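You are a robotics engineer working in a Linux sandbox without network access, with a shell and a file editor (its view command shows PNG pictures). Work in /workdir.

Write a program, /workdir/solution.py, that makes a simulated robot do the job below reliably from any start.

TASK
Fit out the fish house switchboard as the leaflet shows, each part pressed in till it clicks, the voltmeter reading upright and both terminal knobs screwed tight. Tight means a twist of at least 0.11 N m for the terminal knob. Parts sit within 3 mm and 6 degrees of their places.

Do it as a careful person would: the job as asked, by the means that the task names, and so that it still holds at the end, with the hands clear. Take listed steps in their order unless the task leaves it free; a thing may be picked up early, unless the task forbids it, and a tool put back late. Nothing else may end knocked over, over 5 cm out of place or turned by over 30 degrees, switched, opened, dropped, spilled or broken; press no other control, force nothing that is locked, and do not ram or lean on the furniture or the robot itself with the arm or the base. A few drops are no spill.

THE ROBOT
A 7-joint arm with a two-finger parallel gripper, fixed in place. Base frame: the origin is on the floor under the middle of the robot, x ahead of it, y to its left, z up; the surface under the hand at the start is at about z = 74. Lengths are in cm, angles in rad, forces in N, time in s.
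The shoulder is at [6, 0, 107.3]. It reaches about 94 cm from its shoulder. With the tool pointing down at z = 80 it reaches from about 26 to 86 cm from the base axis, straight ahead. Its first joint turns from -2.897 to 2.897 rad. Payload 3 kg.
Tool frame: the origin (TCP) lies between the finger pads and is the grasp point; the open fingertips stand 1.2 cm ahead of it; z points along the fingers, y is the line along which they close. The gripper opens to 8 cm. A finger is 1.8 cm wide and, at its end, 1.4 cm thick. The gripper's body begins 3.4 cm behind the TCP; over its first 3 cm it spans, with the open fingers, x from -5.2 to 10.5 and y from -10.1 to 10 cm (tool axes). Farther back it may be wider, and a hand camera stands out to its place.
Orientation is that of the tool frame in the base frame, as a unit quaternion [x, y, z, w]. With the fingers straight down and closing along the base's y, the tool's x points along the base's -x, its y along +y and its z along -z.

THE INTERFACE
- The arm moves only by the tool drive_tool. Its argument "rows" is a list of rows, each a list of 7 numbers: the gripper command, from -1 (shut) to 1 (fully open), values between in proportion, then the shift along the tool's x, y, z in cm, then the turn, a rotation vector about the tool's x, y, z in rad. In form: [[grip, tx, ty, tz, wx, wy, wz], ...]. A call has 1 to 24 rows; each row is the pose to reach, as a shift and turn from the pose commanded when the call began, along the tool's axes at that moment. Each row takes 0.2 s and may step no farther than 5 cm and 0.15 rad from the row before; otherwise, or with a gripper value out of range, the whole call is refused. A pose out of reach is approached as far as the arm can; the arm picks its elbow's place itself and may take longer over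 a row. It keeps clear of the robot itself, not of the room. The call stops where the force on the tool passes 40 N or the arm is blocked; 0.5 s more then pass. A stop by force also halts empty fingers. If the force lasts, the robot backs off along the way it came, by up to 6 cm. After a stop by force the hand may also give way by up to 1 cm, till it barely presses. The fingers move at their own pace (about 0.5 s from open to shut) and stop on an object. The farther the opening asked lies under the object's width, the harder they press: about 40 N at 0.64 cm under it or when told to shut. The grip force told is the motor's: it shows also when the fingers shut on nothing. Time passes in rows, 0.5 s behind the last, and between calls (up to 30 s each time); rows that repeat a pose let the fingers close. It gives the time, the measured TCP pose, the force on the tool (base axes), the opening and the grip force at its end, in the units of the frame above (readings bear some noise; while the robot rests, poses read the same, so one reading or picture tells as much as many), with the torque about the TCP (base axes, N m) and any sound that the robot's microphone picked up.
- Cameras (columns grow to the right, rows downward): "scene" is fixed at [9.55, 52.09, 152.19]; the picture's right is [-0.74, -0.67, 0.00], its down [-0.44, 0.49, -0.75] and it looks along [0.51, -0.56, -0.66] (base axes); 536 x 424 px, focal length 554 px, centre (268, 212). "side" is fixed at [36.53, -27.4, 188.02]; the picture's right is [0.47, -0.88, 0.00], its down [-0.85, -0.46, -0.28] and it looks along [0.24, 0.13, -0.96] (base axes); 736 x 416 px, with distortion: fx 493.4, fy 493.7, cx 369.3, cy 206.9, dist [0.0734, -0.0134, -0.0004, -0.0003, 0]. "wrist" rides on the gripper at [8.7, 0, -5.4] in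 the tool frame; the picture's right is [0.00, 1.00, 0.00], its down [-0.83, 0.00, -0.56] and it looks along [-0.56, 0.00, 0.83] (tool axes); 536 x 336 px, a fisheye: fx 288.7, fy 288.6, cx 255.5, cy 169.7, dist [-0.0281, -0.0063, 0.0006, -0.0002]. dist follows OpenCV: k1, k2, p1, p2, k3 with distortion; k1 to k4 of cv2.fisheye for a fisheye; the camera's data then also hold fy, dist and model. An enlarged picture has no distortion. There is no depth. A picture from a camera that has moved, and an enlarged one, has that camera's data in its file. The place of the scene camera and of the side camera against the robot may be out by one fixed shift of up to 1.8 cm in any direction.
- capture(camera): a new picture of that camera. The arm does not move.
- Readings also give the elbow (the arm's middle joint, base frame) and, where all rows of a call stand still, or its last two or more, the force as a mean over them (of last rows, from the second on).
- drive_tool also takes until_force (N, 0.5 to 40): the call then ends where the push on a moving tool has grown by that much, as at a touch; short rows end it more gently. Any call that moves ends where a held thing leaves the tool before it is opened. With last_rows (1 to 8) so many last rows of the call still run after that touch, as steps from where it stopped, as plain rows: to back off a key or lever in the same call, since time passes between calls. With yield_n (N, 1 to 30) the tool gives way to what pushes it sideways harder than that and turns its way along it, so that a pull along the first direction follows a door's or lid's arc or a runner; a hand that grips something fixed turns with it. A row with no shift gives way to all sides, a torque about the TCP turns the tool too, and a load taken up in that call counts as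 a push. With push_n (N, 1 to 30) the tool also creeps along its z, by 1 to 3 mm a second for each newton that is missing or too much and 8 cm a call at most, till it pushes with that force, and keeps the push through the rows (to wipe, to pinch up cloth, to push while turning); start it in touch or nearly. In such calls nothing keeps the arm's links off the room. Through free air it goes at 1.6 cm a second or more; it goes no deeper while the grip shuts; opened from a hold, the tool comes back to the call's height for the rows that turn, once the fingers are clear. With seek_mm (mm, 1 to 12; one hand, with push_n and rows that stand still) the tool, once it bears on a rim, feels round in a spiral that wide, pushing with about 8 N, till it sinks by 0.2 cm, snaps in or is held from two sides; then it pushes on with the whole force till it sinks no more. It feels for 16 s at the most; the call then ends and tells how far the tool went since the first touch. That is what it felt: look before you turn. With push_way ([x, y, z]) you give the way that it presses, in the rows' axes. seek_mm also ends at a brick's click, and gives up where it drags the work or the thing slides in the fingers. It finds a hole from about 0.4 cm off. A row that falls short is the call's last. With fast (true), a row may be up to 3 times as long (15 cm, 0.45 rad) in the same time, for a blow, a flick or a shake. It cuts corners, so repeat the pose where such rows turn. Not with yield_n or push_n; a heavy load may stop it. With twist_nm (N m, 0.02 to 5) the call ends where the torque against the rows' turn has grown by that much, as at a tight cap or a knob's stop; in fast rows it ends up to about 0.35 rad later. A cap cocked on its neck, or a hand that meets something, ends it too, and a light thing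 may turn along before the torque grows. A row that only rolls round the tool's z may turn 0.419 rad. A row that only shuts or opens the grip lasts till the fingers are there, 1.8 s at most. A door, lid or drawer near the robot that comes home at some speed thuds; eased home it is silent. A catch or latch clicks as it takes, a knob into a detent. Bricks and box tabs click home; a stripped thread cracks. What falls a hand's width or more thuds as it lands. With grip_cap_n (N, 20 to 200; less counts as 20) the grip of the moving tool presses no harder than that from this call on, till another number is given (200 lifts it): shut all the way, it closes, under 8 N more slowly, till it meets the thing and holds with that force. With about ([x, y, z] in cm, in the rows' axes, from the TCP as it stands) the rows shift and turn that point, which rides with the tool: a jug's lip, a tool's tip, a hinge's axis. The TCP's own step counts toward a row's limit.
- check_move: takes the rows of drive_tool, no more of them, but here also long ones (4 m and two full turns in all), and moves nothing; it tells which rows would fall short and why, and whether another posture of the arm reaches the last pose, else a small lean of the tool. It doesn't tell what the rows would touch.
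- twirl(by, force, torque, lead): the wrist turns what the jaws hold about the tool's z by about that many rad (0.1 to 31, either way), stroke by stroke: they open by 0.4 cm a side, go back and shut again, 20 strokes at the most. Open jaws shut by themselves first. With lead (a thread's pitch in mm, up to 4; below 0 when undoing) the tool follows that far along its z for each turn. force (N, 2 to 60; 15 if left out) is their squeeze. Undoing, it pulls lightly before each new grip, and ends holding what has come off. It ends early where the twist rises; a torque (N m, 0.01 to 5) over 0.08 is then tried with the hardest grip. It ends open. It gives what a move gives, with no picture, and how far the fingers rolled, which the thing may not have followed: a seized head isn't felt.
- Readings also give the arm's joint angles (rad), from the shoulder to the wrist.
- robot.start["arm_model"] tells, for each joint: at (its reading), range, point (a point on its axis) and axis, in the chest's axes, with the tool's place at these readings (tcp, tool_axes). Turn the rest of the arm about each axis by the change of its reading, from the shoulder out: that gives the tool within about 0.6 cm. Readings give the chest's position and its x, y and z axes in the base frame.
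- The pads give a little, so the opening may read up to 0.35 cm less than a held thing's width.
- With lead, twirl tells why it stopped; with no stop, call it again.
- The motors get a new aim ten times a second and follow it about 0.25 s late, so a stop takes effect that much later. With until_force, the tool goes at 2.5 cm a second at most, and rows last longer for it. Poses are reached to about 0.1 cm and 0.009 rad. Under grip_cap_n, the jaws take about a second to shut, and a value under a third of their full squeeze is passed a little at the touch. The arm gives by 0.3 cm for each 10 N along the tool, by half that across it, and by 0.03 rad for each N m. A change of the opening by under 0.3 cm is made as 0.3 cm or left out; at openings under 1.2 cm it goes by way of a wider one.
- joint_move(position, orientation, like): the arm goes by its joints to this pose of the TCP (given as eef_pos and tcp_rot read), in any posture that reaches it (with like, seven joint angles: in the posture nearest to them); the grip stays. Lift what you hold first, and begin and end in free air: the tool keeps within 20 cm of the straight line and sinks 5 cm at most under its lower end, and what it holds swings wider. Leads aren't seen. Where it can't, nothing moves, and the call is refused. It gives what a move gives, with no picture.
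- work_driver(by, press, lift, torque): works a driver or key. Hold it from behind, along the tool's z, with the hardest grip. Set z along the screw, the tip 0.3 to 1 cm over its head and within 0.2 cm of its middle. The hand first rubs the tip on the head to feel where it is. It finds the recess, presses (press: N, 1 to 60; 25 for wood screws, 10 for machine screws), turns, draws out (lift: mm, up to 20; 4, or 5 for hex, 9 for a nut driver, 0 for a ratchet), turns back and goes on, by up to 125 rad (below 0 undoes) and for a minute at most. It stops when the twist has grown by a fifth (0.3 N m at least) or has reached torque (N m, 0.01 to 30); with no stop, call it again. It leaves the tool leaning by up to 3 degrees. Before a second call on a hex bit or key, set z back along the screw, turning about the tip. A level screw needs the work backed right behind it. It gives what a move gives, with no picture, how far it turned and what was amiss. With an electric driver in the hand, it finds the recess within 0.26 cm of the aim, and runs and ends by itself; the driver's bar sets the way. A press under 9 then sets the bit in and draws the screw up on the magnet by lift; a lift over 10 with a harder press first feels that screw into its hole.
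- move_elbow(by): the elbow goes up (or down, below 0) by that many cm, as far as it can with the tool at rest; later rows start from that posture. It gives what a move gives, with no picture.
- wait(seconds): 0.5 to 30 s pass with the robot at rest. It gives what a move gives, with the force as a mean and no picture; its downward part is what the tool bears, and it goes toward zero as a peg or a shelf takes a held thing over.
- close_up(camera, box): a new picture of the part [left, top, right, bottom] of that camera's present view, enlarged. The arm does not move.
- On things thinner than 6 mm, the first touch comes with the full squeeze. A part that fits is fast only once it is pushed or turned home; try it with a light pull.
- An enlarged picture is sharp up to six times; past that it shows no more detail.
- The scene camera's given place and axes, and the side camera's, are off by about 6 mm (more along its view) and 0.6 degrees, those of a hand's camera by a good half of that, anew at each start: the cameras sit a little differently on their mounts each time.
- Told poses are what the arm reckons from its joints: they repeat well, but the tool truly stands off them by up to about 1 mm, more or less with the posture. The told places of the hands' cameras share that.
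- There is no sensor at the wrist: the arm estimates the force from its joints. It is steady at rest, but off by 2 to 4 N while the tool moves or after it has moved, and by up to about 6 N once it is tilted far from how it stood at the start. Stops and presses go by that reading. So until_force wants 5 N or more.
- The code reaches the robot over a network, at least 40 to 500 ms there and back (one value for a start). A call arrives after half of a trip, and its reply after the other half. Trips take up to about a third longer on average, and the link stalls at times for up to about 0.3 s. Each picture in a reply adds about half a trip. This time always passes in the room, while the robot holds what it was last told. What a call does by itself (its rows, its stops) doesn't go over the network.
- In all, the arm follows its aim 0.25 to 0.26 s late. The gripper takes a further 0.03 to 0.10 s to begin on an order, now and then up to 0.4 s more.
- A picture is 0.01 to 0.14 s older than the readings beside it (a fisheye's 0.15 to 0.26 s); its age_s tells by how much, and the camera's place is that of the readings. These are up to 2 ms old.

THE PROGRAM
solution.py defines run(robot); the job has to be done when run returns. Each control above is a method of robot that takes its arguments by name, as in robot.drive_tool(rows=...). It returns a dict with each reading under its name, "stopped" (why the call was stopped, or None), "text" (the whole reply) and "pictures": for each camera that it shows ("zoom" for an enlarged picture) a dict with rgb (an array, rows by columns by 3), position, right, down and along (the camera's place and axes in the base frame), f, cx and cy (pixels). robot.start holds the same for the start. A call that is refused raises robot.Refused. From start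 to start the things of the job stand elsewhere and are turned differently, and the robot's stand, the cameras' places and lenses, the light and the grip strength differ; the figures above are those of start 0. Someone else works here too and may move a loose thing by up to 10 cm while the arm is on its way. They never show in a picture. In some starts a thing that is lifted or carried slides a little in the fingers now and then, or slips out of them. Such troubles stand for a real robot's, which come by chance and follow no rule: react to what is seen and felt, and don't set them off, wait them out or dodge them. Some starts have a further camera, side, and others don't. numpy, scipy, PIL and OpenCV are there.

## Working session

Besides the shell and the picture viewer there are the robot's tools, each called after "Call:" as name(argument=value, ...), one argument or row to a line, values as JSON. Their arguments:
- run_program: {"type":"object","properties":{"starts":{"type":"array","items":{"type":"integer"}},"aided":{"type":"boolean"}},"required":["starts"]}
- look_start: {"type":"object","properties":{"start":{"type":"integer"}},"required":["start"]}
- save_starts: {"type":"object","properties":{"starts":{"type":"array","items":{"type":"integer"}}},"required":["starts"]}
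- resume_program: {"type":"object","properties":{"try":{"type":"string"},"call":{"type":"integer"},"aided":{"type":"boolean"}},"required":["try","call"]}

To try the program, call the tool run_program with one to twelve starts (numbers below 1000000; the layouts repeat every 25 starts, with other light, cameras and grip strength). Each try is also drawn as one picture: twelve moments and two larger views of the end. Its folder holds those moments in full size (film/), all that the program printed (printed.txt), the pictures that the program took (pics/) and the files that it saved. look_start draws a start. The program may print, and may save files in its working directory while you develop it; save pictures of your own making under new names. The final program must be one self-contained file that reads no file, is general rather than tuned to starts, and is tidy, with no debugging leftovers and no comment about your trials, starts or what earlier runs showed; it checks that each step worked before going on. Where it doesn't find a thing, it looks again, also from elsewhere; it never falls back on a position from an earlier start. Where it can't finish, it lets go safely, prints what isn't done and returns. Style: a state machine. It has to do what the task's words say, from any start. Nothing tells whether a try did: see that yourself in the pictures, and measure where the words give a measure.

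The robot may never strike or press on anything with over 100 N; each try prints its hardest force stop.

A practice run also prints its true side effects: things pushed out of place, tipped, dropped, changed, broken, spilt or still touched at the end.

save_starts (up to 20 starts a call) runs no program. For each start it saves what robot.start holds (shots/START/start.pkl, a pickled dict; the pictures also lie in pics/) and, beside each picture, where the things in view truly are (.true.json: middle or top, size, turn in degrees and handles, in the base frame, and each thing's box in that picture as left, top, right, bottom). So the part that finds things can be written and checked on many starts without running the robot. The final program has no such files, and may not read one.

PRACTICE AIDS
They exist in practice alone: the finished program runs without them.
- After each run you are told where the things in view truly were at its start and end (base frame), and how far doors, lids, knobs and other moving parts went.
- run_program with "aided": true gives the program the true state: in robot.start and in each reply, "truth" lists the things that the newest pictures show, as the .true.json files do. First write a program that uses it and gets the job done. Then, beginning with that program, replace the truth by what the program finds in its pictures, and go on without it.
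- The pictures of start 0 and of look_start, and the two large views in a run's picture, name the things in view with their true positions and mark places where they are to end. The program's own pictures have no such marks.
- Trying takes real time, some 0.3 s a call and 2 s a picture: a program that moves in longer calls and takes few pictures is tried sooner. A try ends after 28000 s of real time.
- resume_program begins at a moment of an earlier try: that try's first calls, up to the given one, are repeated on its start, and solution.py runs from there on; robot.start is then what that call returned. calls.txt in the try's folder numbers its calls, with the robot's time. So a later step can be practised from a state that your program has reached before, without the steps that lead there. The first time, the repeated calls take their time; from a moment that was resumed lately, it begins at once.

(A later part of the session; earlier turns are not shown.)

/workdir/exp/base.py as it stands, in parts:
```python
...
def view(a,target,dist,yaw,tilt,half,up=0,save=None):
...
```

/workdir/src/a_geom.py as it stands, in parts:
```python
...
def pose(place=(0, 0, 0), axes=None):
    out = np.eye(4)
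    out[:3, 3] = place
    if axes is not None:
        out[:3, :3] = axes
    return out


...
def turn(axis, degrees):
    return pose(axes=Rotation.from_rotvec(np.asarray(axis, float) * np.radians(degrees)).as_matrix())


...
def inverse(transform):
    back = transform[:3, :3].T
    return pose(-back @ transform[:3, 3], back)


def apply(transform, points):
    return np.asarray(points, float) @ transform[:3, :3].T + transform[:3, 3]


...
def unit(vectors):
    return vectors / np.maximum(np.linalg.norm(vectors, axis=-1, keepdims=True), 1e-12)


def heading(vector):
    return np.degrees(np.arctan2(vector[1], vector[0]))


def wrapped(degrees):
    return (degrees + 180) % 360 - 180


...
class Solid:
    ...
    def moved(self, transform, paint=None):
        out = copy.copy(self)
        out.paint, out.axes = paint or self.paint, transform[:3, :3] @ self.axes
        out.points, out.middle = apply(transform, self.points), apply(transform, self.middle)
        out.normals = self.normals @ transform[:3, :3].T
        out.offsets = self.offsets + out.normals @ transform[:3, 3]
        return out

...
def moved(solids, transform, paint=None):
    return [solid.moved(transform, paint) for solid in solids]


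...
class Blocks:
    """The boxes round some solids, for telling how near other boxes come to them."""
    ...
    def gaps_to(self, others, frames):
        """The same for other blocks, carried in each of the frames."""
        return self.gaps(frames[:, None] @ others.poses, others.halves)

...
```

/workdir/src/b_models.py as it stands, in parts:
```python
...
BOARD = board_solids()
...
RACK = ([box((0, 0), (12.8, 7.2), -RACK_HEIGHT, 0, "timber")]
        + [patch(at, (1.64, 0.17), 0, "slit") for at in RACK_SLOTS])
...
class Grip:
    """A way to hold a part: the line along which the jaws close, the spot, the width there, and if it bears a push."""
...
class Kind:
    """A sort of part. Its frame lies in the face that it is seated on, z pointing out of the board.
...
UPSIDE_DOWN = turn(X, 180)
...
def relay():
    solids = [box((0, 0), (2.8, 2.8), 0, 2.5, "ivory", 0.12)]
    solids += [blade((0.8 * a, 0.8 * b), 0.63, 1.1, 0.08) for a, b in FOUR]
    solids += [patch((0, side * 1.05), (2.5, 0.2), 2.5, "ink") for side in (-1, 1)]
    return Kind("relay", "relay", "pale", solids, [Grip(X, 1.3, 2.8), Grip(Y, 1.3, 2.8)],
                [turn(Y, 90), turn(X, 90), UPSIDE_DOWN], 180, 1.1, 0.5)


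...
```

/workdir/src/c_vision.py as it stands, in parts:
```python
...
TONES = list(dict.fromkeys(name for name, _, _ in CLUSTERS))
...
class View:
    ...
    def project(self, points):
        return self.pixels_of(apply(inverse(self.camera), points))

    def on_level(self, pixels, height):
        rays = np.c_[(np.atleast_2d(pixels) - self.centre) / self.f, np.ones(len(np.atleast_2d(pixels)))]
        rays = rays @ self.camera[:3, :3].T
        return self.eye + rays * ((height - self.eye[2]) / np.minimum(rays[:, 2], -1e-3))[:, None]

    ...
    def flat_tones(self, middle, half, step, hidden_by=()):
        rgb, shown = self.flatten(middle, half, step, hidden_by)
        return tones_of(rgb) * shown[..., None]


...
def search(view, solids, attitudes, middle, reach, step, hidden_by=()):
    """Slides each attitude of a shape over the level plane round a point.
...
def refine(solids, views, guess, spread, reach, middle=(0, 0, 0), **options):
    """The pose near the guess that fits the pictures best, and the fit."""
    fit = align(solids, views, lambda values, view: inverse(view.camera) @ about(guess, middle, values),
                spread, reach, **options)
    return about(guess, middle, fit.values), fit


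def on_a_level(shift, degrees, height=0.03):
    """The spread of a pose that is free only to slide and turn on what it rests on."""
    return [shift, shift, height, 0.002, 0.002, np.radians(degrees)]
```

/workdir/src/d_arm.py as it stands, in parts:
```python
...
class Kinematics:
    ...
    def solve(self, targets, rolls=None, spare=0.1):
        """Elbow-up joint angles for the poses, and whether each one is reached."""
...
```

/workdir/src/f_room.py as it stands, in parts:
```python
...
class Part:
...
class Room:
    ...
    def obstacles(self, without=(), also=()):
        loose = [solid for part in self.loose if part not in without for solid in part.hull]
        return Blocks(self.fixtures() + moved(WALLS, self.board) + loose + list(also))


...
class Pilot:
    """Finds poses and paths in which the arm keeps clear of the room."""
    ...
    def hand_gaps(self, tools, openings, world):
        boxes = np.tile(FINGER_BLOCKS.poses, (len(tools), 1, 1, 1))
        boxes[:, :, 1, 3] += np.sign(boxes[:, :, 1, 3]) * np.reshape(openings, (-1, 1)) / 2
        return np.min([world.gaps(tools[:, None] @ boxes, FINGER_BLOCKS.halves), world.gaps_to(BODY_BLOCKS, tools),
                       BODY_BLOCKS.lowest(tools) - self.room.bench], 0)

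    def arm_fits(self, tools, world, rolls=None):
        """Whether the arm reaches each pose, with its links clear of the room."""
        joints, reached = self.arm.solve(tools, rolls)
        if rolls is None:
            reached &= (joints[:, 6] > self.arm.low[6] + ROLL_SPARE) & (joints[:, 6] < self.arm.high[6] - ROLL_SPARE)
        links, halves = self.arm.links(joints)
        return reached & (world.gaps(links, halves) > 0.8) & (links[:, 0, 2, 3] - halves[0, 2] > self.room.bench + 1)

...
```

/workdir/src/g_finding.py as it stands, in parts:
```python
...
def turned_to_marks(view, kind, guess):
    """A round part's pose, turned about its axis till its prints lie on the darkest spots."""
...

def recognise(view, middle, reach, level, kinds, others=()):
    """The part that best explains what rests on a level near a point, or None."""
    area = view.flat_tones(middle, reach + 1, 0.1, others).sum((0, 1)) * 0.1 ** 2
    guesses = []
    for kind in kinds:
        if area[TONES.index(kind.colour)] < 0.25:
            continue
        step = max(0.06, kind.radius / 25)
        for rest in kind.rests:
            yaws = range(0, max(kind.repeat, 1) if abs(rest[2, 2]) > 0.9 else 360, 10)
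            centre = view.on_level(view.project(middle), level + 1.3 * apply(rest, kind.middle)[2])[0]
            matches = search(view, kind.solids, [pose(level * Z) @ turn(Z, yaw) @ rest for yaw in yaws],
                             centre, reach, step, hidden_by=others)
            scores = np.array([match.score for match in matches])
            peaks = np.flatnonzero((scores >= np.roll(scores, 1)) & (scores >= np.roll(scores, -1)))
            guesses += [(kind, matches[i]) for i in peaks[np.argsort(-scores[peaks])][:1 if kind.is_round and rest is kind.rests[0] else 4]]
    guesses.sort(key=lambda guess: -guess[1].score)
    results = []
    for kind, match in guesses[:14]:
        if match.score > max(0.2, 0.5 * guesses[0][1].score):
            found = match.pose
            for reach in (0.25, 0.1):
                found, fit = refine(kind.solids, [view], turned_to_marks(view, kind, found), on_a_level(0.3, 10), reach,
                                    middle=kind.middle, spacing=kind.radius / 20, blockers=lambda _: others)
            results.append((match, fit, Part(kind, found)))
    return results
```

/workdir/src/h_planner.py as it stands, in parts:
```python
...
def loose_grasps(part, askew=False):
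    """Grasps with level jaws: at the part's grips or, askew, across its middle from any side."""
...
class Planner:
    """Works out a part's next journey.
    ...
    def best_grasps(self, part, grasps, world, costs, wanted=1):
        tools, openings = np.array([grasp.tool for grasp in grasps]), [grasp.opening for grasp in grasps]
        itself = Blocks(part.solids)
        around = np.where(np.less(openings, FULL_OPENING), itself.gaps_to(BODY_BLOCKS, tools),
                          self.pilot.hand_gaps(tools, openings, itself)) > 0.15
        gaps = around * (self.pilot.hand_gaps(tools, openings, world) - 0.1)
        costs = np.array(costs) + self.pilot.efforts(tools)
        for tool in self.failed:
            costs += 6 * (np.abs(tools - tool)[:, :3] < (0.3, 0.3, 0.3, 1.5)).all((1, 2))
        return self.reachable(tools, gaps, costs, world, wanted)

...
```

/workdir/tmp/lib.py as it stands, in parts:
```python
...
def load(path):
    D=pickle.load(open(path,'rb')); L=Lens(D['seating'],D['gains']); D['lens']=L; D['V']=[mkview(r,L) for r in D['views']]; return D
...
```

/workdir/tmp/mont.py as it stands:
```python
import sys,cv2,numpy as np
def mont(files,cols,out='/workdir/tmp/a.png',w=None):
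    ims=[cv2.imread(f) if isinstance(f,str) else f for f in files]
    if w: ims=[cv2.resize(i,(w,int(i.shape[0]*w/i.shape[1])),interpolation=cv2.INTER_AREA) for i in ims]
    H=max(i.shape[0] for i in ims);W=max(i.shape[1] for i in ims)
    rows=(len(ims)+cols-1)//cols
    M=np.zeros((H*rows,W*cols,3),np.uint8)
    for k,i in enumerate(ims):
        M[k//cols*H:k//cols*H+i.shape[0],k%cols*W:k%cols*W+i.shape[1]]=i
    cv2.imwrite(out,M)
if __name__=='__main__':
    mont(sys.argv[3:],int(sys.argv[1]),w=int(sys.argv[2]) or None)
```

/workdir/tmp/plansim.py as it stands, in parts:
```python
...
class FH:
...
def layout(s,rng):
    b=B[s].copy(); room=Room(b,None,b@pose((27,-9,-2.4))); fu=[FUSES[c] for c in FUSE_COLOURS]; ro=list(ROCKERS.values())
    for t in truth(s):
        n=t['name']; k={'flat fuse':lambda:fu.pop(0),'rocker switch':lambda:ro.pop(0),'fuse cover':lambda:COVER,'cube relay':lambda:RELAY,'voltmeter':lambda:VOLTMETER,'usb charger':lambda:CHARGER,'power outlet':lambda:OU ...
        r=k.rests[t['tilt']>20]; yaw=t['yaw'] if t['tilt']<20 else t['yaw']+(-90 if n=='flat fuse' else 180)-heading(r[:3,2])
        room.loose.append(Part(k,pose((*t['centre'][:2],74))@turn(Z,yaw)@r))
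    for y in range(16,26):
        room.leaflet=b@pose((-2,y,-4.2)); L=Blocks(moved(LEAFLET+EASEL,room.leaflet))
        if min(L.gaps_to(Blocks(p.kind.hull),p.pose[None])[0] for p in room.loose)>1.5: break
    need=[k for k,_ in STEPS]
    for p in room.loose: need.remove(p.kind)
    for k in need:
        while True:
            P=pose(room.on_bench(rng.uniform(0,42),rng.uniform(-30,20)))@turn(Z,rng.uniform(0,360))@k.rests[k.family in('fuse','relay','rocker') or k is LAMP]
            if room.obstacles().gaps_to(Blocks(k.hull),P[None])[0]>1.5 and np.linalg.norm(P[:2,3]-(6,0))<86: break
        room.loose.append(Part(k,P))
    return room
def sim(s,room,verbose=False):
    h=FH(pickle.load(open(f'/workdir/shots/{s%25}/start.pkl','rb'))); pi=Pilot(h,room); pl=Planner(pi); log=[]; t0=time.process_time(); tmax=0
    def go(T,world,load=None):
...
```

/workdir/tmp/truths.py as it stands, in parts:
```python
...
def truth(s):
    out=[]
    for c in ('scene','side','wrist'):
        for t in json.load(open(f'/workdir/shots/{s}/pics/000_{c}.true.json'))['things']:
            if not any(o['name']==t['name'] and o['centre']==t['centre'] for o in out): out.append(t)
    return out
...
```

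```bash
cd /workdir && export OMP_NUM_THREADS=1 && python - <<'E'
import re
p='src/b_models.py'; s=open(p).read()
s=s.replace('''    return Kind("relay", "relay", "pale", solids, [Grip(X, 1.3, 2.8), Grip(Y, 1.3, 2.8)],
                [turn(Y, 90), turn(X, 90), UPSIDE_DOWN], 180, 1.1, 0.5)''','''    grips = [Grip(axis, height, 2.8, firm) for axis in (X, Y) for height, firm in ((1.3, True), (2.1, False))]
    return Kind("relay", "relay", "pale", solids, grips, [turn(Y, 90), turn(X, 90), UPSIDE_DOWN], 180, 1.1, 0.5)''')
open(p,'w').write(s)
p='src/h_planner.py'; s=open(p).read()
s=s.replace('''        gaps = around * (self.pilot.hand_gaps(tools, openings, world) - 0.1)
''','''        lift = pose(0.45 * Z * (part.floor > self.room.bench + 0.5))
        gaps = around * (self.pilot.hand_gaps(lift @ tools, openings, world) - 0.1)
''')
open(p,'w').write(s)
p='src/g_finding.py'; s=open(p).read()
i=s.index('def recognise(')
s=s[:i]+'''def settle(view, kind, guess, spread, reach, others):
    """A part's pose near a guess, and the share of its outline that is found there."""
    for stage in (reach, 0.1):
        guess, fit = refine(kind.solids, [view], turned_to_marks(view, kind, guess), spread, stage,
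                            middle=kind.middle, spacing=kind.radius / 20, blockers=lambda _: others)
    return guess, fit.support * min(1, fit.length / (2 * kind.radius))


def rough_matches(view, kind, middle, reach, level, others):
    """The best few matches of each way in which a kind of part can rest on a level near a point."""
    for rest in kind.rests:
        standing = abs(rest[2, 2]) > 0.9
        attitudes = [pose(level * Z) @ turn(Z, yaw) @ rest for yaw in range(0, (kind.repeat or 1) if standing else 360, 10)]
        centre = view.on_level(view.project(middle), level + 1.3 * apply(rest, kind.middle)[2])[0]
        matches = search(view, kind.solids, attitudes, centre, max(reach, 0.8 * kind.radius),
                         max(0.06, kind.radius / 25), hidden_by=others)
        scores = np.array([match.score for match in matches])
        peaks = np.flatnonzero((scores >= np.roll(scores, 1)) & (scores >= np.roll(scores, -1)))
        yield from (matches[i] for i in peaks[np.argsort(-scores[peaks])][:1 if standing and kind.is_round else 4])


def recognise(view, middle, reach, level, kinds, others):
    """The part that best explains what rests on a level near a point, or None."""
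    areas = view.flat_tones(middle, reach + 1, 0.1, others).sum((0, 1)) * 0.1 ** 2
    guesses = [(kind, match) for kind in kinds if areas[TONES.index(kind.colour)] > 0.25
               for match in rough_matches(view, kind, middle, reach, level, others) if match.share > 0.4]
    guesses.sort(key=lambda guess: -guess[1].score)
    best, best_merit = None, 0
    for kind, match in guesses[:14]:
        if match.score > max(0.2, best_merit):
            found, support = settle(view, kind, match.pose, on_a_level(0.3, 10), 0.25, others)
            if support > 0.55 and match.score * support ** 2 > best_merit:
                best, best_merit = Part(kind, found), match.score * support ** 2
    return best
'''
open(p,'w').write(s)
p='tmp/plansim.py'; s=open(p).read()
s=s.replace('''    for y in range(16,26):
''','''    for p in room.loose:
        BB=Blocks(moved(BOARD,b)+moved(RACK,room.rack))
        while BB.gaps_to(Blocks(p.kind.hull),p.pose[None])[0]<2.0:
            q=apply(inverse(b),p.middle); q2=q-(27,-9,0)
            if abs(q2[0])<9 and abs(q2[1])<6.5: d=unit(q2*(1/6.4**2,1/3.6**2,0))
            else: d=X*np.sign(q[0]) if abs(q[0])-15>abs(q[1])-9.5 else Y*np.sign(q[1])
            p.pose=pose(0.3*b[:3,:3]@d)@p.pose
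    for y in range(16,28):
''')
open(p,'w').write(s)
E
cd tmp; (timeout 560 python plansim.py 0 1 2 3 4 5 6 7 8 9 10 11 12 > o0.txt 2>&1 &  timeout 560 python plansim.py 13 14 15 16 17 18 19 20 21 22 23 24 > o1.txt 2>&1; wait); cat o0.txt o1.txt
```

```text
0 n=43 cpu 19 max 0.9 be.ra52.bo. be.ra52.bo. be.ra52.bo. be~.ra52.bo. be.ra52.bo. be~.ra52.bo. bo. bo. bo. bo. bo. bo. be30.be15.bo. be15.be52.bo. be.be52.bo. be.be52.bo. be15.be52.bo. be.be52.be.bo.
1 n=42 cpu 20 max 0.9 be.ra52.bo. be15.ra52.bo. be~.ra52.bo. be~.ra52.bo. be~.ra52.bo. be15.ra52.bo. bo. bo. bo. be15.bo. bo. bo. be~.be48.bo. be52.bo. be.be52.bo. be15~.be48.bo. be15~.be52.bo. be.be52.bo.
2 n=39 cpu 19 max 1.7 be.ra52.bo. be~.ra52.bo. be~.ra52.bo. be15~.ra52.bo. be.ra52.bo. be~.ra52.bo. bo. bo. bo. be30.bo. bo. bo. be48~.be48.bo. be.be52.bo. be.be52.bo. FAIL green rocker [(array([-11.,  14.]), 83)]  be52.bo. be~.be52.bo.
3 n=36 cpu 16 max 1.6 be.ra52.bo. ra52.bo. be15.ra52.bo. be.ra52.bo. be.ra52.bo. be.ra52.bo. bo. bo. bo. bo. bo. bo. be~.be44.bo. be.be52.bo. FAIL relay [(array([-29.,  21.]), 89)]  be52.bo. be52.bo. be15~.be48.bo.
4 n=40 cpu 17 max 0.9 be~.ra52.bo. be~.ra52.bo. ra52.bo. be.ra52.bo. be15.ra52.bo. ra52.bo. bo. bo. bo. bo. be15.bo. bo. be15.be48.bo. be52.bo. be15~.be52.bo. be.be48.bo. be15~.be52.bo. be.be48.bo.
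5 n=40 cpu 17 max 1.1 ra52.bo. be.ra52.bo. be~.ra52.bo. be.ra52.bo. be15~.ra52.bo. be.ra52.bo. bo. bo. be15.bo. bo. bo. be44.bo. be.be15.bo. be52.bo. be15.be52.bo. be48.bo. be52.bo. be.be52.bo.
6 n=42 cpu 19 max 0.9 be~.ra52.bo. be~.ra52.bo. be.ra52.bo. be15~.ra52.bo. be15.ra52.bo. be.ra52.bo. bo. bo. bo. be30.bo. bo. bo. be15.bo. be.be52.bo. be~.be52.bo. be~.be52.bo. be.be48.bo. be15.be52.bo.
7 n=40 cpu 16 max 1.1 be15.ra52.bo. be.ra52.bo. be.ra52.bo. be15.ra52.bo. be15.ra52.bo. be.ra52.bo. bo. be48.bo. bo. bo. bo. bo. be48.bo. be52.bo. be.be52.bo. be52.bo. be52.bo. be15~.be52.be.bo.
8 n=39 cpu 16 max 0.8 be.ra52.bo. be~.ra52.bo. ra52.bo. ra52.bo. be30~.ra52.bo. be15.ra52.bo. bo. bo. bo. be15.bo. bo. bo. be~.be15.bo. be52.bo. be30~.be52.bo. be.be52.bo. be52.bo. be15.be48.bo.
9 n=39 cpu 15 max 0.7 be.ra52.bo. be.ra52.bo. be15~.ra52.bo. be.ra52.bo. be.ra52.bo. be~.ra52.bo. be15.bo. bo. bo. bo. bo. bo. be48.bo. be52.bo. be.be52.bo. be52.bo. be52.bo. be15.be52.bo.
10 n=39 cpu 24 max 6.2 be.ra52.bo. be.ra52.bo. be.ra52.bo. be15~.ra52.bo. be30~.ra52.bo. be~.ra52.bo. bo. bo. bo. FAIL voltmeter [(array([-26.,  29.]), 89)]  bo. bo. be.be15.bo. be52.bo. be15.be52.bo. be48.bo. be.be52.bo. be.be52.bo.
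11 n=40 cpu 18 max 2.0 be15.ra52.bo. be~.ra52.bo. be~.ra52.bo. be~.ra52.bo. be15.ra52.bo. be.ra52.bo. bo. bo. bo. Cbe.be44.bo. bo. bo. be15.bo. be52.bo. be52.bo. be.be48.bo. be15.be52.bo. be52.bo.
12 n=38 cpu 20 max 5.6 be.ra52.bo. be.ra52.bo. ra52.bo. be15.ra52.bo. be~.ra52.bo. Cbe.be~.ra52.bo. bo. be15.bo. bo. FAIL voltmeter [(array([-30.,  26.]), 88)]  bo. bo. be52.bo. be52.bo. be~.be52.bo. be52.bo. be52.bo. be.be52.bo.
13 n=40 cpu 16 max 0.9 be.ra52.bo. ra52.bo. ra52.bo. be.ra52.bo. be.ra52.bo. be~.ra52.bo. be~.bo. bo. bo. bo. bo. be15.bo. be15.bo. be.be52.bo. be.be52.bo. be.be48.bo. be52.bo. be15~.be52.bo.
14 n=39 cpu 17 max 1.1 be~.ra52.bo. ra52.bo. be.ra52.bo. be15.ra52.bo. be~.ra52.bo. be.ra52.bo. bo. bo. bo. bo. bo. be44.bo. be~.be52.bo. be52.bo. be.be52.bo. be52.bo. be30.be52.bo. be52.bo.
15 n=42 cpu 19 max 1.0 ra52.bo. be.ra52.bo. be.ra52.bo. be.ra52.bo. be15~.ra52.bo. be.ra52.bo. bo. bo. bo. bo. be30.bo. be15.bo. be30~.be48.bo. be52.bo. be.be52.bo. be.be52.bo. be.be52.bo. be15~.be52.bo.
16 n=41 cpu 19 max 0.9 be.ra52.bo. be~.ra52.bo. be~.ra52.bo. be15~.ra52.bo. be30~.ra52.bo. be.ra52.bo. bo. bo. bo. bo. bo. bo. be15~.be15.bo. be.be52.bo. be30~.be52.bo. be30~.be48.bo. be.be48.bo. be52.bo.
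17 n=41 cpu 17 max 0.8 ra52.bo. be.ra52.bo. be.ra52.bo. be.ra52.bo. be.ra52.bo. be~.ra52.bo. be15~.bo. bo. bo. bo. be30.bo. bo. be44.bo. be~.be52.bo. be~.be52.bo. be52.bo. be.be52.bo. be.be52.bo.
18 n=37 cpu 15 max 0.8 ra52.bo. be~.ra52.bo. ra52.bo. be.ra52.bo. be15.ra52.bo. Cbe~.be15.ra52.bo. bo. bo. bo. bo. bo. bo. be15.bo. be52.bo. be52.bo. be.be52.bo. be52.bo. be30.be48.bo.
19 n=43 cpu 20 max 1.0 ra52.bo. be15.ra52.bo. be.ra52.bo. be15~.ra52.bo. be15.ra52.bo. be.ra52.bo. bo. be15.bo. bo. be30.bo. be15.bo. be30.bo. be48.bo. be52.bo. be.be52.bo. be.be52.bo. be.be48.bo. be15.be52.bo.
20 n=34 cpu 18 max 1.8 be.ra52.bo. be.ra52.bo. ra52.bo. be~.ra52.bo. be.ra52.bo. FAIL blue fuse [(array([-0., 14.]), 81)]  bo. bo. bo. bo. bo. bo. be15~.be15.bo. be15.be52.bo. FAIL relay [(array([-9., 14.]), 84)]  be.be48.bo. be52.bo. be30~.be48.bo.
21 n=42 cpu 18 max 0.9 be.ra52.bo. be.ra52.bo. be.ra52.bo. be15~.ra52.bo. be.ra52.bo. be.ra52.bo. bo. bo. bo. be30.bo. bo. bo. be48.bo. be.be52.bo. be15~.be52.bo. be.be52.bo. be.be52.bo. be~.be52.bo.
22 n=43 cpu 19 max 1.0 ra52.bo. be.ra52.bo. be.ra52.bo. be.ra52.bo. be.ra52.bo. be.ra52.bo. be15.bo. bo. bo. be30.bo. bo. bo. be15~.be44.bo. be.be52.bo. be.be52.bo. be.be52.bo. be.be52.bo. be.be48.bo.
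23 n=43 cpu 20 max 1.2 be~.ra52.bo. be.ra52.bo. be.ra52.bo. be~.ra52.bo. be15.ra52.bo. be15.ra52.bo. be~.bo. bo. bo. be15.bo. bo. be30.bo. be30.be15.bo. be52.bo. be.be52.bo. be.be52.bo. be.be52.bo. be52.bo.
24 n=41 cpu 18 max 0.9 be15.ra52.bo. ra52.bo. be.ra52.bo. be.ra52.bo. ra52.bo. be15.ra52.bo. bo. bo. bo. be15.bo. bo. bo. be52~.be48.bo. be.be52.bo. be15.be52.bo. be.be52.bo. be~.be52.bo. be.be48.bo.
```

```bash
cd /workdir/tmp && export OMP_NUM_THREADS=1 && cat > t.py <<'E'
from plansim import *
for s,q in ((2,(-11,14)),(3,(-29,21)),(10,(-26,29)),(12,(-30,26)),(20,(0,14)),(20,(-9,14))):
    room=layout(s,np.random.default_rng(s))
    h=FH(pickle.load(open(f'/workdir/shots/{s%25}/start.pkl','rb'))); pi=Pilot(h,room); pl=Planner(pi)
    part=min(room.loose,key=lambda p:np.linalg.norm(apply(inverse(room.board),p.middle)[:2]-q))
    print(s,part.kind.name,apply(inverse(room.board),part.middle),np.linalg.norm(part.middle[:2]-(6,0)),'leaflet',(inverse(room.board)@room.leaflet)[:2,3],'shoulder',apply(inverse(room.board),(6,0,0))[:2], [t['centre'] for t in truth(s) if np.linalg.norm(t['centre']-part.middle)<4])
    G=loose_grasps(part,True); T=np.array([g.tool for g in G]); world=room.obstacles([part])
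    gaps=pi.hand_gaps(T,[g.opening for g in G],world); q_,ok=h.arm.solve(T); fit=pi.arm_fits(T,world)
    print('  reach',ok.sum(),'fit',fit.sum(),'gap ok',(gaps>.25).sum(),'best gap of reachable',gaps[ok].max(initial=-9),gaps[fit].max(initial=-9))
    for i in np.flatnonzero(ok)[np.argsort(-gaps[ok])][:3]: print('    tilt',round(np.degrees(np.arcsin(T[i][2,0]))),'facing',round(wrapped(heading(T[i][:3,0])-heading(part.middle-(6,0,0)))),gaps[i].round(2),fit[i],q_[i])
E
python t.py
```

```text
2 green rocker [-10.65  13.72  -3.  ] 82.77251959436778 leaflet [-2. 18.] shoulder [ 17.05 -64.28] [[82.8, 27.7, 75.2]]
  reach 67 fit 21 gap ok 6 best gap of reachable 0.1878600614843169 0.1878600614843169
    tilt 15 facing -20 0.19 True [ 0.36  1.3  -0.01  0.86 -0.13  0.74 -2.7 ]
    tilt 15 facing -5 0.05 True [ 0.34  1.28 -0.    0.89 -0.03  0.71 -3.04]
    tilt 15 facing -35 0.04 True [ 0.37  1.34 -0.01  0.77 -0.2   0.83 -2.39]
3 relay [-28.7   20.84  -2.8 ] 89.44970653948508 leaflet [-2. 20.] shoulder [ 14.   -57.76] [[84.6, 42.7, 75.4]]
  reach 4 fit 0 gap ok 80 best gap of reachable 0.15308367303663273 -9.0
    tilt 52 facing -14 0.15 False [ 0.53  1.59 -0.21  0.57 -0.61  0.14 -2.2 ]
    tilt 48 facing -14 0.11 False [ 0.52  1.57 -0.12  0.59 -0.54  0.21 -2.34]
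    tilt 52 facing 1 -1.11 False [ 0.49  1.6   0.05  0.63  0.04  0.01 -3.25]
10 voltmeter [-25.52  29.42  -2.4 ] 88.85611965419152 leaflet [-2. 27.] shoulder [-12.52 -58.48] [[93.9, 13.0, 75.8]]
  reach 30 fit 5 gap ok 35 best gap of reachable -0.0933130881346651 -0.792215176090671
    tilt 52 facing -37 -0.09 False [ 0.21  1.54 -0.04  0.51 -1.04  0.61 -1.66]
    tilt 52 facing -22 -0.7 False [ 0.21  1.44 -0.18  0.74 -0.98  0.25 -1.76]
    tilt 48 facing -22 -0.74 False [ 0.19  1.43 -0.12  0.74 -0.84  0.29 -1.94]
12 voltmeter [-30.45  25.64  -2.4 ] 88.4819755656484 leaflet [-2. 18.] shoulder [ -2.95 -58.46] [[90.1, 27.5, 75.8]]
  reach 37 fit 9 gap ok 92 best gap of reachable 0.05356913012624087 0.05356913012624087
    tilt 52 facing -32 0.05 True [ 0.37  1.43 -0.08  0.72 -1.12  0.46 -1.6 ]
    tilt 48 facing -32 -0.14 False [ 0.37  1.43 -0.06  0.7  -0.97  0.48 -1.75]
    tilt 52 facing -33 -0.41 False [ 0.37  1.5  -0.07  0.63 -1.1   0.49 -1.62]
20 blue fuse [-0.28 13.95 -3.96] 81.41768849580538 leaflet [-2. 18.] shoulder [ 23.72 -63.85] [[83.8, 24.0, 74.2]]
  reach 52 fit 25 gap ok 3 best gap of reachable -0.10493111532928445 -0.10493111532928445
    tilt 15 facing -17 -0.1 True [ 0.31  1.22 -0.01  1.02 -0.12  0.66 -2.74]
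    tilt 15 facing -32 -0.23 True [ 0.32  1.24 -0.01  0.97 -0.2   0.73 -2.42]
    tilt 15 facing -2 -0.23 True [ 0.3   1.21 -0.    1.04 -0.02  0.63 -3.09]
20 relay [-9.48 13.65 -2.8 ] 84.31186156170435 leaflet [-2. 18.] shoulder [ 23.72 -63.85] [[82.9, 33.2, 75.4]]
  reach 62 fit 14 gap ok 11 best gap of reachable 0.10289215607459123 0.10289215607459123
    tilt 15 facing -26 0.1 True [ 0.43  1.43 -0.    0.61 -0.15  0.87 -2.58]
    tilt 15 facing -26 0.04 True [ 0.43  1.34 -0.01  0.78 -0.16  0.8  -2.56]
    tilt 15 facing -8 0.04 True [ 0.41  1.46 -0.    0.57 -0.05  0.86 -2.96]
```

```bash
cd /workdir && python tmp/mont.py 2 760 shots/20/pics/000_scene.png shots/2/pics/000_scene.png shots/10/pics/000_scene.png shots/12/pics/000_scene.png
```

```text
(no output)
```

View /workdir/tmp/a.png

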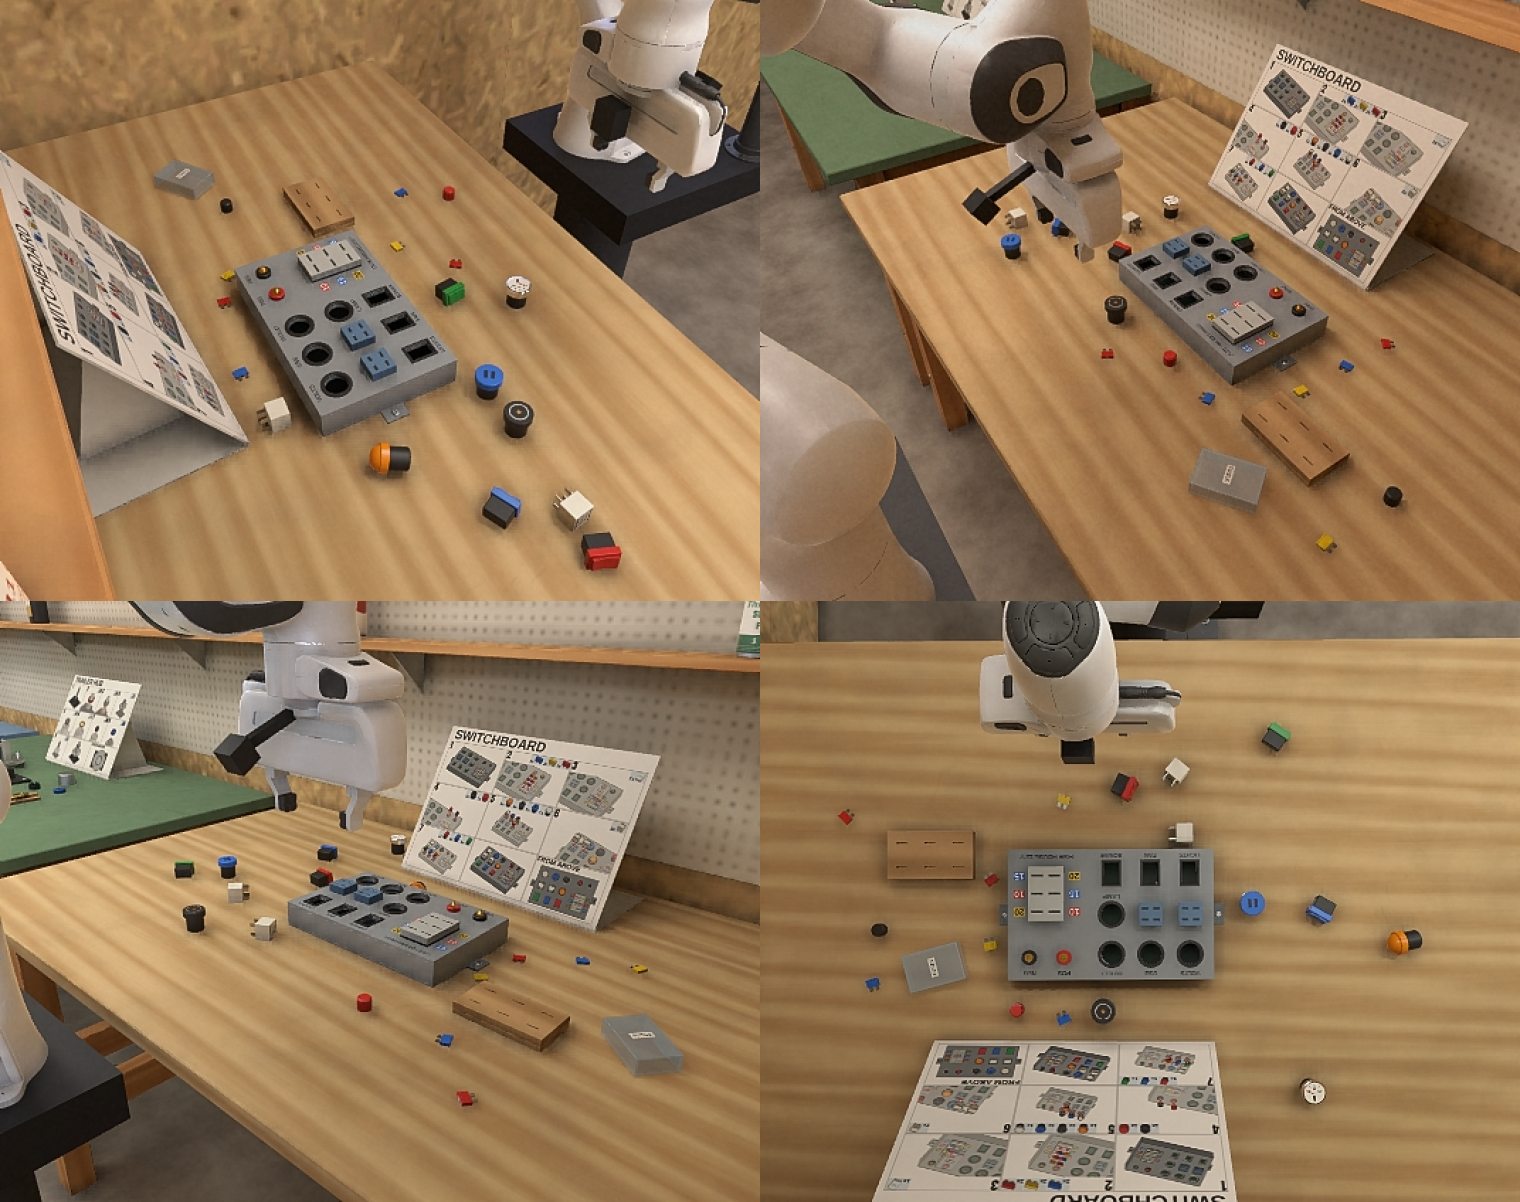

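```bash
cd /workdir && cut -c1-260 runs/013_start0/printed.txt | head -70; grep -n "twirl\|aim" runs/015_start0/printed.txt | cut -c1-250 | head -40
```

```text
rack [26.93 -8.99 -2.42] -90.02199340992809 0.95235944 [0.01 0.01 0.02 0.   0.   0.  ]
yellow fuse [(0.97, 1, 0.65), (0.56, 1, 0.67)] [ 36.86 -34.05  74.24]
[ 36.79 -34.02  74.24] 129.81579983822175 0.99253124 [0.01 0.01 0.03 0.   0.   0.01]
G t 15.4 [37.47, -33.48, 75.54] F [0.6, 0.1, 0.2] M [-0.18, 0.12, 0.1] w 3.2 0.0 | None {}
shut t 16.7 [37.45, -33.47, 75.5] F [0.4, 0.3, 0.2] M [-0.17, 0.16, 0.12] w 1.8 39.7 | None {'mean force': [0.37, 0.26, 0.19]}
up t 17.9 [37.42, -33.47, 80.49] F [0.6, 0.2, -0.7] M [-0.24, 0.26, -0.07] w 1.8 40.1 | None {}
inhand [ 0.01  0.1  -0.03] [-0.14  1.11 -0.04] 1.0 [0.16 0.17 0.86 2.63 2.53 1.13]
over t 24.1 [51.95, -38.9, 78.91] F [-0.2, 0.5, 0.2] M [0.19, -0.16, 0.03] w 1.84 40.1 | None {}
tool err [ 0.73 -0.29 -0.15 -0.    0.   -0.01]
aim 0.70 is 0.67 t 26.2 [51.93, -38.85, 77.61] F [1.1, 0.3, 0.1] M [0.12, -0.08, -0.02] w 1.84 40.0 | None {}
aim 0.40 is 0.39 t 28.8 [51.93, -38.86, 77.33] F [1.4, 0.3, -0.1] M [0.14, -0.03, -0.06] w 1.84 40.1 | None {}
aim 0.20 is 0.38 t 30.6 [51.9, -38.85, 77.32] F [1.5, 0.7, 4.8] M [0.26, -0.11, -0.01] w 1.84 40.0 | None {}
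[ 0.13 -0.99 -0.01] [0.19 0.63 0.29] 0.9222109 [0.02 0.07 0.07 0.08 0.02 0.02]
shut t 43.4 [53.17, -38.94, 77.18] F [1.5, -0.3, 0.1] M [0.07, 0.1, 0.05] w 0.41 40.4 | None {'mean force': [1.46, -0.34, 0.06]}
inhand [-0.26 -0.12  0.33] [-0.29 -0.06  0.06] 0.9230769 [0.52 0.81 0.74 2.75 2.64 2.69]
aim 0.55 is 0.65 t 51.0 [63.63, -22.62, 81.61] F [0.0, -0.2, 3.0] M [0.2, -0.07, -0.03] w 0.41 39.7 | None {}
aim 0.10 is 0.53 t 53.6 [63.62, -22.62, 81.49] F [-0.3, -0.4, 8.9] M [0.09, 0.0, 0.1] w 0.41 40.0 | None {}
aim -0.35 is 0.39 t 56.3 [63.62, -22.61, 81.35] F [-2.8, 0.7, 15.1] M [0.15, 0.04, 0.1] w 0.41 39.7 | None {}
aim -0.80 is 0.38 t 58.9 [63.62, -22.61, 81.34] F [-7.1, 2.5, 25.8] M [0.11, 0.11, 0.09] w 0.41 39.9 | None {}
aim -0.03 is -0.03 t 60.9 [63.62, -22.61, 80.93] F [2.1, 0.0, -0.2] M [0.04, 0.13, 0.14] w 0.41 40.1 | stopped in row 1: the force on the tool passed its limit at 40 N (the readings are from after the stop); the commanded pose is now the measured one {'heard':
blue fuse [(0.95, 1, 0.65), (0.56, 1, 0.61), (0.31, 1, 0.43)] [ 43.23 -31.71  74.24]
[ 43.22 -31.7   74.24] 54.59510993810405 0.99833995 [0.01 0.01 0.03 0.   0.   0.01]
G t 78.8 [44.01, -32.27, 75.76] F [-4.5, 1.8, 9.7] M [-0.19, -0.52, 0.13] w 3.2 0.1 | None {}
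shut t 80.1 [43.99, -32.27, 75.76] F [-3.3, 0.7, 4.4] M [0.01, -0.16, -0.04] w 1.77 39.7 | None {'mean force': [-4.1, 1.34, 8.66]}
up t 81.2 [43.96, -32.2, 80.49] F [-2.7, -0.3, -1.0] M [0.17, 0.3, -0.28] w 1.77 39.8 | None {}
inhand [-0.14  0.09  0.24] [-0.31 -0.44  0.02] 0.9938353 [0.15 0.18 0.86 2.66 2.53 1.14]
over t 87.9 [51.79, -38.79, 79.08] F [1.5, -0.4, -0.4] M [0.04, -0.12, -0.06] w 0.0 31.1 | None {}
tool err [-0.46  1.23  0.23 -0.02  0.01 -0.01]
seek 0.22 t 108.3 [51.92, -38.68, 77.3] F [-6.3, 3.1, 17.2] M [0.22, -0.25, 0.01] w 0.0 30.9 | None {'mean force': [0.8, 1.08, 7.62], 'the tool went since the first touch': [0.06, 0.2, 0.0]}
time_s: 108.3
eef_pos: [51.92, -38.68, 77.3]
tcp_rot: [-0.005, 0.939, 0.001, 0.344]
ft_force: [-6.3, 3.1, 17.2]
mean force: [0.8, 1.08, 7.62]
ft_torque: [0.22, -0.25, 0.01]
gripper_width: 0.0
finger_force: 30.9
joint angles: [-1.628, 0.972, 0.897, 2.211, 0.447, -0.171, -1.602]
elbow: [10.78, -29.29, 120.9]
joints allow a turn about the tool's z of: [4.538, -3.665]
the tool went since the first touch: [0.06, 0.2, 0.0]
chest position: [-0.03, 0.01, 107.3]
chest axes: [[1.0, 0.0, 0.0003], [0.0, 1.0, -0.0001], [-0.0003, 0.0001, 1.0]]
stops so far: 1, the hardest at 40 N
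[ 0.04 -0.22 -0.06] [ 0.32  0.33 -0.02] 0.17433512 [0.05 0.1  0.1  0.1  0.03 0.04]
shut t 121.6 [53.27, -38.89, 77.02] F [0.1, -0.2, 5.7] M [0.12, 0.15, 0.07] w 0.0 30.8 | None {'mean force': [-0.06, -0.29, 5.52]}
inhand [0. 0. 0.] [0. 0. 0.] 0.0 [1.   1.   1.   2.85 2.85 2.85]
aim 0.55 is 0.25 t 129.1 [61.18, -20.04, 81.25] F [1.4, -0.1, -0.1] M [0.16, 0.17, -0.04] w 0.0 30.8 | None {}
aim 0.10 is -0.16 t 131.8 [61.17, -20.05, 80.84] F [1.7, 0.1, 0.4] M [0.09, 0.14, -0.05] w 0.0 30.8 | None {}
aim -0.35 is -0.17 t 134.4 [61.17, -20.04, 80.83] F [-2.5, 1.1, 11.9] M [0.1, 0.23, -0.08] w 0.0 31.1 | None {}
aim -0.80 is -0.17 t 137.1 [61.17, -20.04, 80.83] F [-6.1, 2.2, 21.4] M [0.11, 0.3, -0.08] w 0.0 30.9 | None {}
aim -1.25 is -0.17 t 139.7 [61.17, -20.04, 80.83] F [-10.2, 3.3, 32.9] M [0.18, 0.37, -0.09] w 0.0 30.6 | None {}
aim -0.17 is -0.17 t 141.6 [61.23, -20.08, 80.83] F [-0.2, 0.1, 3.8] M [0.12, 0.25, 0.13] w 0.0 0.1 | stopped in row 1: the force on the tool passed its limit at 42 N (the readings are from after the stop); the commanded pose is now the measured one {'stopped 
4:aim 1.88 is 3.33 t 19.8 [69.6, -18.34, 84.03] F [1.1, 0.1, 0.7] M [0.06, 0.12, -0.01] w 0.0 31.3 | None {}
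5:aim 1.76 is 3.23 t 20.7 [69.57, -18.34, 83.93] F [1.1, 0.0, 1.0] M [0.08, 0.09, 0.05] w 0.0 30.9 | None {}
6:aim 1.64 is 3.12 t 21.6 [69.55, -18.33, 83.82] F [1.0, 0.4, 1.0] M [0.01, 0.1, 0.01] w 0.0 30.6 | None {}
7:aim 1.52 is 3.00 t 22.4 [69.58, -18.33, 83.7] F [0.7, 0.2, 0.9] M [-0.02, -0.08, -0.01] w 0.0 30.6 | None {}
8:aim 1.40 is 2.79 t 23.3 [69.57, -18.32, 83.49] F [1.0, 0.1, 0.8] M [-0.04, -0.02, 0.07] w 0.0 31.3 | None {}
9:aim 1.28 is 2.70 t 24.2 [69.56, -18.33, 83.4] F [0.5, 0.1, 1.2] M [0.12, 0.03, 0.16] w 0.0 30.9 | None {}
10:aim 1.16 is 2.59 t 25.1 [69.59, -18.34, 83.29] F [0.7, 0.3, 0.8] M [0.12, 0.16, 0.08] w 0.0 31.0 | None {}
11:aim 1.04 is 2.49 t 25.9 [69.57, -18.32, 83.19] F [0.4, 0.0, 0.9] M [0.06, -0.01, 0.04] w 0.0 30.8 | None {}
12:aim 0.92 is 2.37 t 26.8 [69.57, -18.32, 83.07] F [0.7, -0.3, 0.8] M [0.19, 0.05, -0.06] w 0.0 30.7 | None {}
13:aim 0.80 is 2.29 t 27.7 [69.59, -18.32, 82.99] F [0.5, -0.1, 0.6] M [0.15, -0.01, 0.16] w 0.0 30.9 | None {}
14:aim 0.68 is 2.05 t 28.6 [69.54, -18.33, 82.75] F [0.3, -0.4, 0.5] M [0.04, -0.03, 0.05] w 0.0 30.7 | None {}
15:aim 0.56 is 2.02 t 29.5 [69.54, -18.33, 82.72] F [0.3, -0.1, 0.0] M [0.05, -0.13, 0.01] w 0.0 31.0 | None {}
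16:aim 0.44 is 1.88 t 30.4 [69.58, -18.33, 82.58] F [0.2, -0.2, 0.3] M [0.03, 0.04, 0.13] w 0.0 31.1 | None {}
17:aim 0.32 is 1.81 t 31.3 [69.56, -18.33, 82.51] F [0.4, -0.1, 0.6] M [0.09, 0.06, 0.09] w 0.0 31.5 | None {}
18:aim 0.20 is 1.65 t 32.1 [69.56, -18.32, 82.35] F [0.3, -0.2, 0.5] M [0.16, 0.11, -0.06] w 0.0 30.6 | None {}
19:aim 0.08 is 1.58 t 33.0 [69.58, -18.35, 82.28] F [0.4, 0.0, 0.7] M [0.18, 0.09, -0.06] w 0.0 30.8 | None {}
20:twirl is 1.59 t 35.5 [69.58, -18.35, 82.29] F [0.4, 0.1, 0.8] M [0.17, 0.09, -0.06] w 0.0 30.9 | the jaws are shut, and hold nothing {'mean force': [0.4, 0.02, 0.79], 'fingers rolled': 0.0, 'strokes': 0}
39:aim 1.88 is 1.85 t 54.2 [70.15, -23.72, 82.55] F [1.1, 0.0, 0.1] M [0.09, 0.09, 0.05] w 1.87 39.5 | None {}
40:aim 1.76 is 1.75 t 55.1 [70.13, -23.74, 82.45] F [1.1, -0.2, 0.2] M [0.02, -0.02, 0.14] w 1.87 39.8 | None {}
41:aim 1.64 is 1.63 t 56.0 [70.14, -23.76, 82.33] F [1.0, -0.1, 0.4] M [0.01, 0.1, 0.02] w 1.87 40.1 | None {}
42:aim 1.52 is 1.51 t 56.9 [70.12, -23.75, 82.21] F [1.1, -0.6, 0.3] M [0.22, 0.06, 0.08] w 1.87 40.2 | None {}
43:aim 1.40 is 1.40 t 57.8 [70.11, -23.74, 82.1] F [1.0, -0.4, 0.4] M [0.2, 0.08, 0.07] w 1.87 40.4 | None {}
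44:aim 1.28 is 1.27 t 58.6 [70.16, -23.73, 81.97] F [0.7, -0.2, 0.3] M [0.12, 0.08, 0.05] w 1.87 39.8 | None {}
45:aim 1.16 is 1.13 t 59.5 [70.15, -23.76, 81.83] F [0.8, -0.1, 0.4] M [0.11, 0.19, 0.16] w 1.87 39.7 | None {}
46:aim 1.04 is 1.06 t 60.4 [70.14, -23.75, 81.76] F [0.8, 0.0, 0.6] M [0.08, 0.21, 0.08] w 1.87 40.3 | None {}
47:aim 0.92 is 0.92 t 61.3 [70.13, -23.74, 81.62] F [0.8, -0.1, 0.8] M [-0.01, 0.12, 0.04] w 1.87 40.1 | None {}
48:aim 0.80 is 0.78 t 62.2 [70.17, -23.75, 81.48] F [0.8, 0.0, 0.7] M [0.04, 0.13, 0.04] w 1.87 39.8 | None {}
49:aim 0.68 is 0.66 t 63.0 [70.13, -23.75, 81.36] F [0.8, 0.2, 0.7] M [0.09, 0.08, -0.02] w 1.87 40.2 | None {}
50:aim 0.56 is 0.58 t 63.9 [70.11, -23.75, 81.28] F [-0.3, 0.0, 2.2] M [0.09, 0.16, 0.07] w 1.87 40.1 | None {}
51:aim 0.44 is 0.58 t 64.8 [70.11, -23.75, 81.28] F [-1.1, 0.7, 5.0] M [0.11, 0.18, 0.06] w 1.87 39.8 | None {}
52:aim 0.32 is 0.58 t 65.7 [70.11, -23.75, 81.28] F [-2.1, 0.9, 7.2] M [0.11, 0.14, 0.07] w 1.87 40.4 | None {}
53:twirl is 0.31 t 125.6 [70.22, -23.77, 81.01] F [0.1, 1.3, 1.0] M [-0.1, -0.04, 0.0] w 3.09 0.0 | None {'mean force': [0.08, 1.29, 1.04], 'fingers rolled': 18.151, 'strokes': 7}
68:twirl is 0.04 t 193.6 [70.19, -23.76, 80.74] F [1.4, 0.6, -0.6] M [-0.02, 0.09, -0.13] w 3.09 0.1 | None {'mean force': [1.4, 0.55, -0.61], 'fingers rolled': 18.85, 'strokes': 7}
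83:twirl is 0.04 t 213.8 [70.18, -23.75, 80.74] F [1.5, -0.1, -0.2] M [-0.03, 0.18, -0.1] w 3.09 0.1 | the twist at the wrist rose to the torque asked for {'mean force': [1.55, -0.12, -0.15], 'fingers rolled': 0.384, 'strokes': 2}
102:aim 1.05 is 1.03 t 236.7 [61.01, -21.28, 81.83] F [0.5, -0.4, 0.7] M [0.24, 0.14, 0.09] w 5.61 40.8 | None {}
103:aim 0.60 is 0.69 t 239.4 [61.01, -21.28, 81.49] F [0.4, -0.5, 2.6] M [0.1, 0.14, -0.06] w 5.61 40.2 | None {}
104:aim 0.15 is 0.67 t 242.1 [61.02, -21.28, 81.47] F [-3.6, 0.7, 12.3] M [0.21, 0.16, -0.09] w 5.61 40.1 | None {}
105:aim -0.30 is 0.66 t 244.7 [61.02, -21.28, 81.46] F [-4.8, 0.6, 20.0] M [0.17, 0.22, -0.09] w 5.61 40.0 | None {}
106:aim -0.45 is 0.55 t 245.6 [60.96, -21.26, 81.35] F [-7.7, 2.0, 23.3] M [0.33, 0.18, -0.15] w 5.61 39.3 | None {'heard': 'snap'}
```

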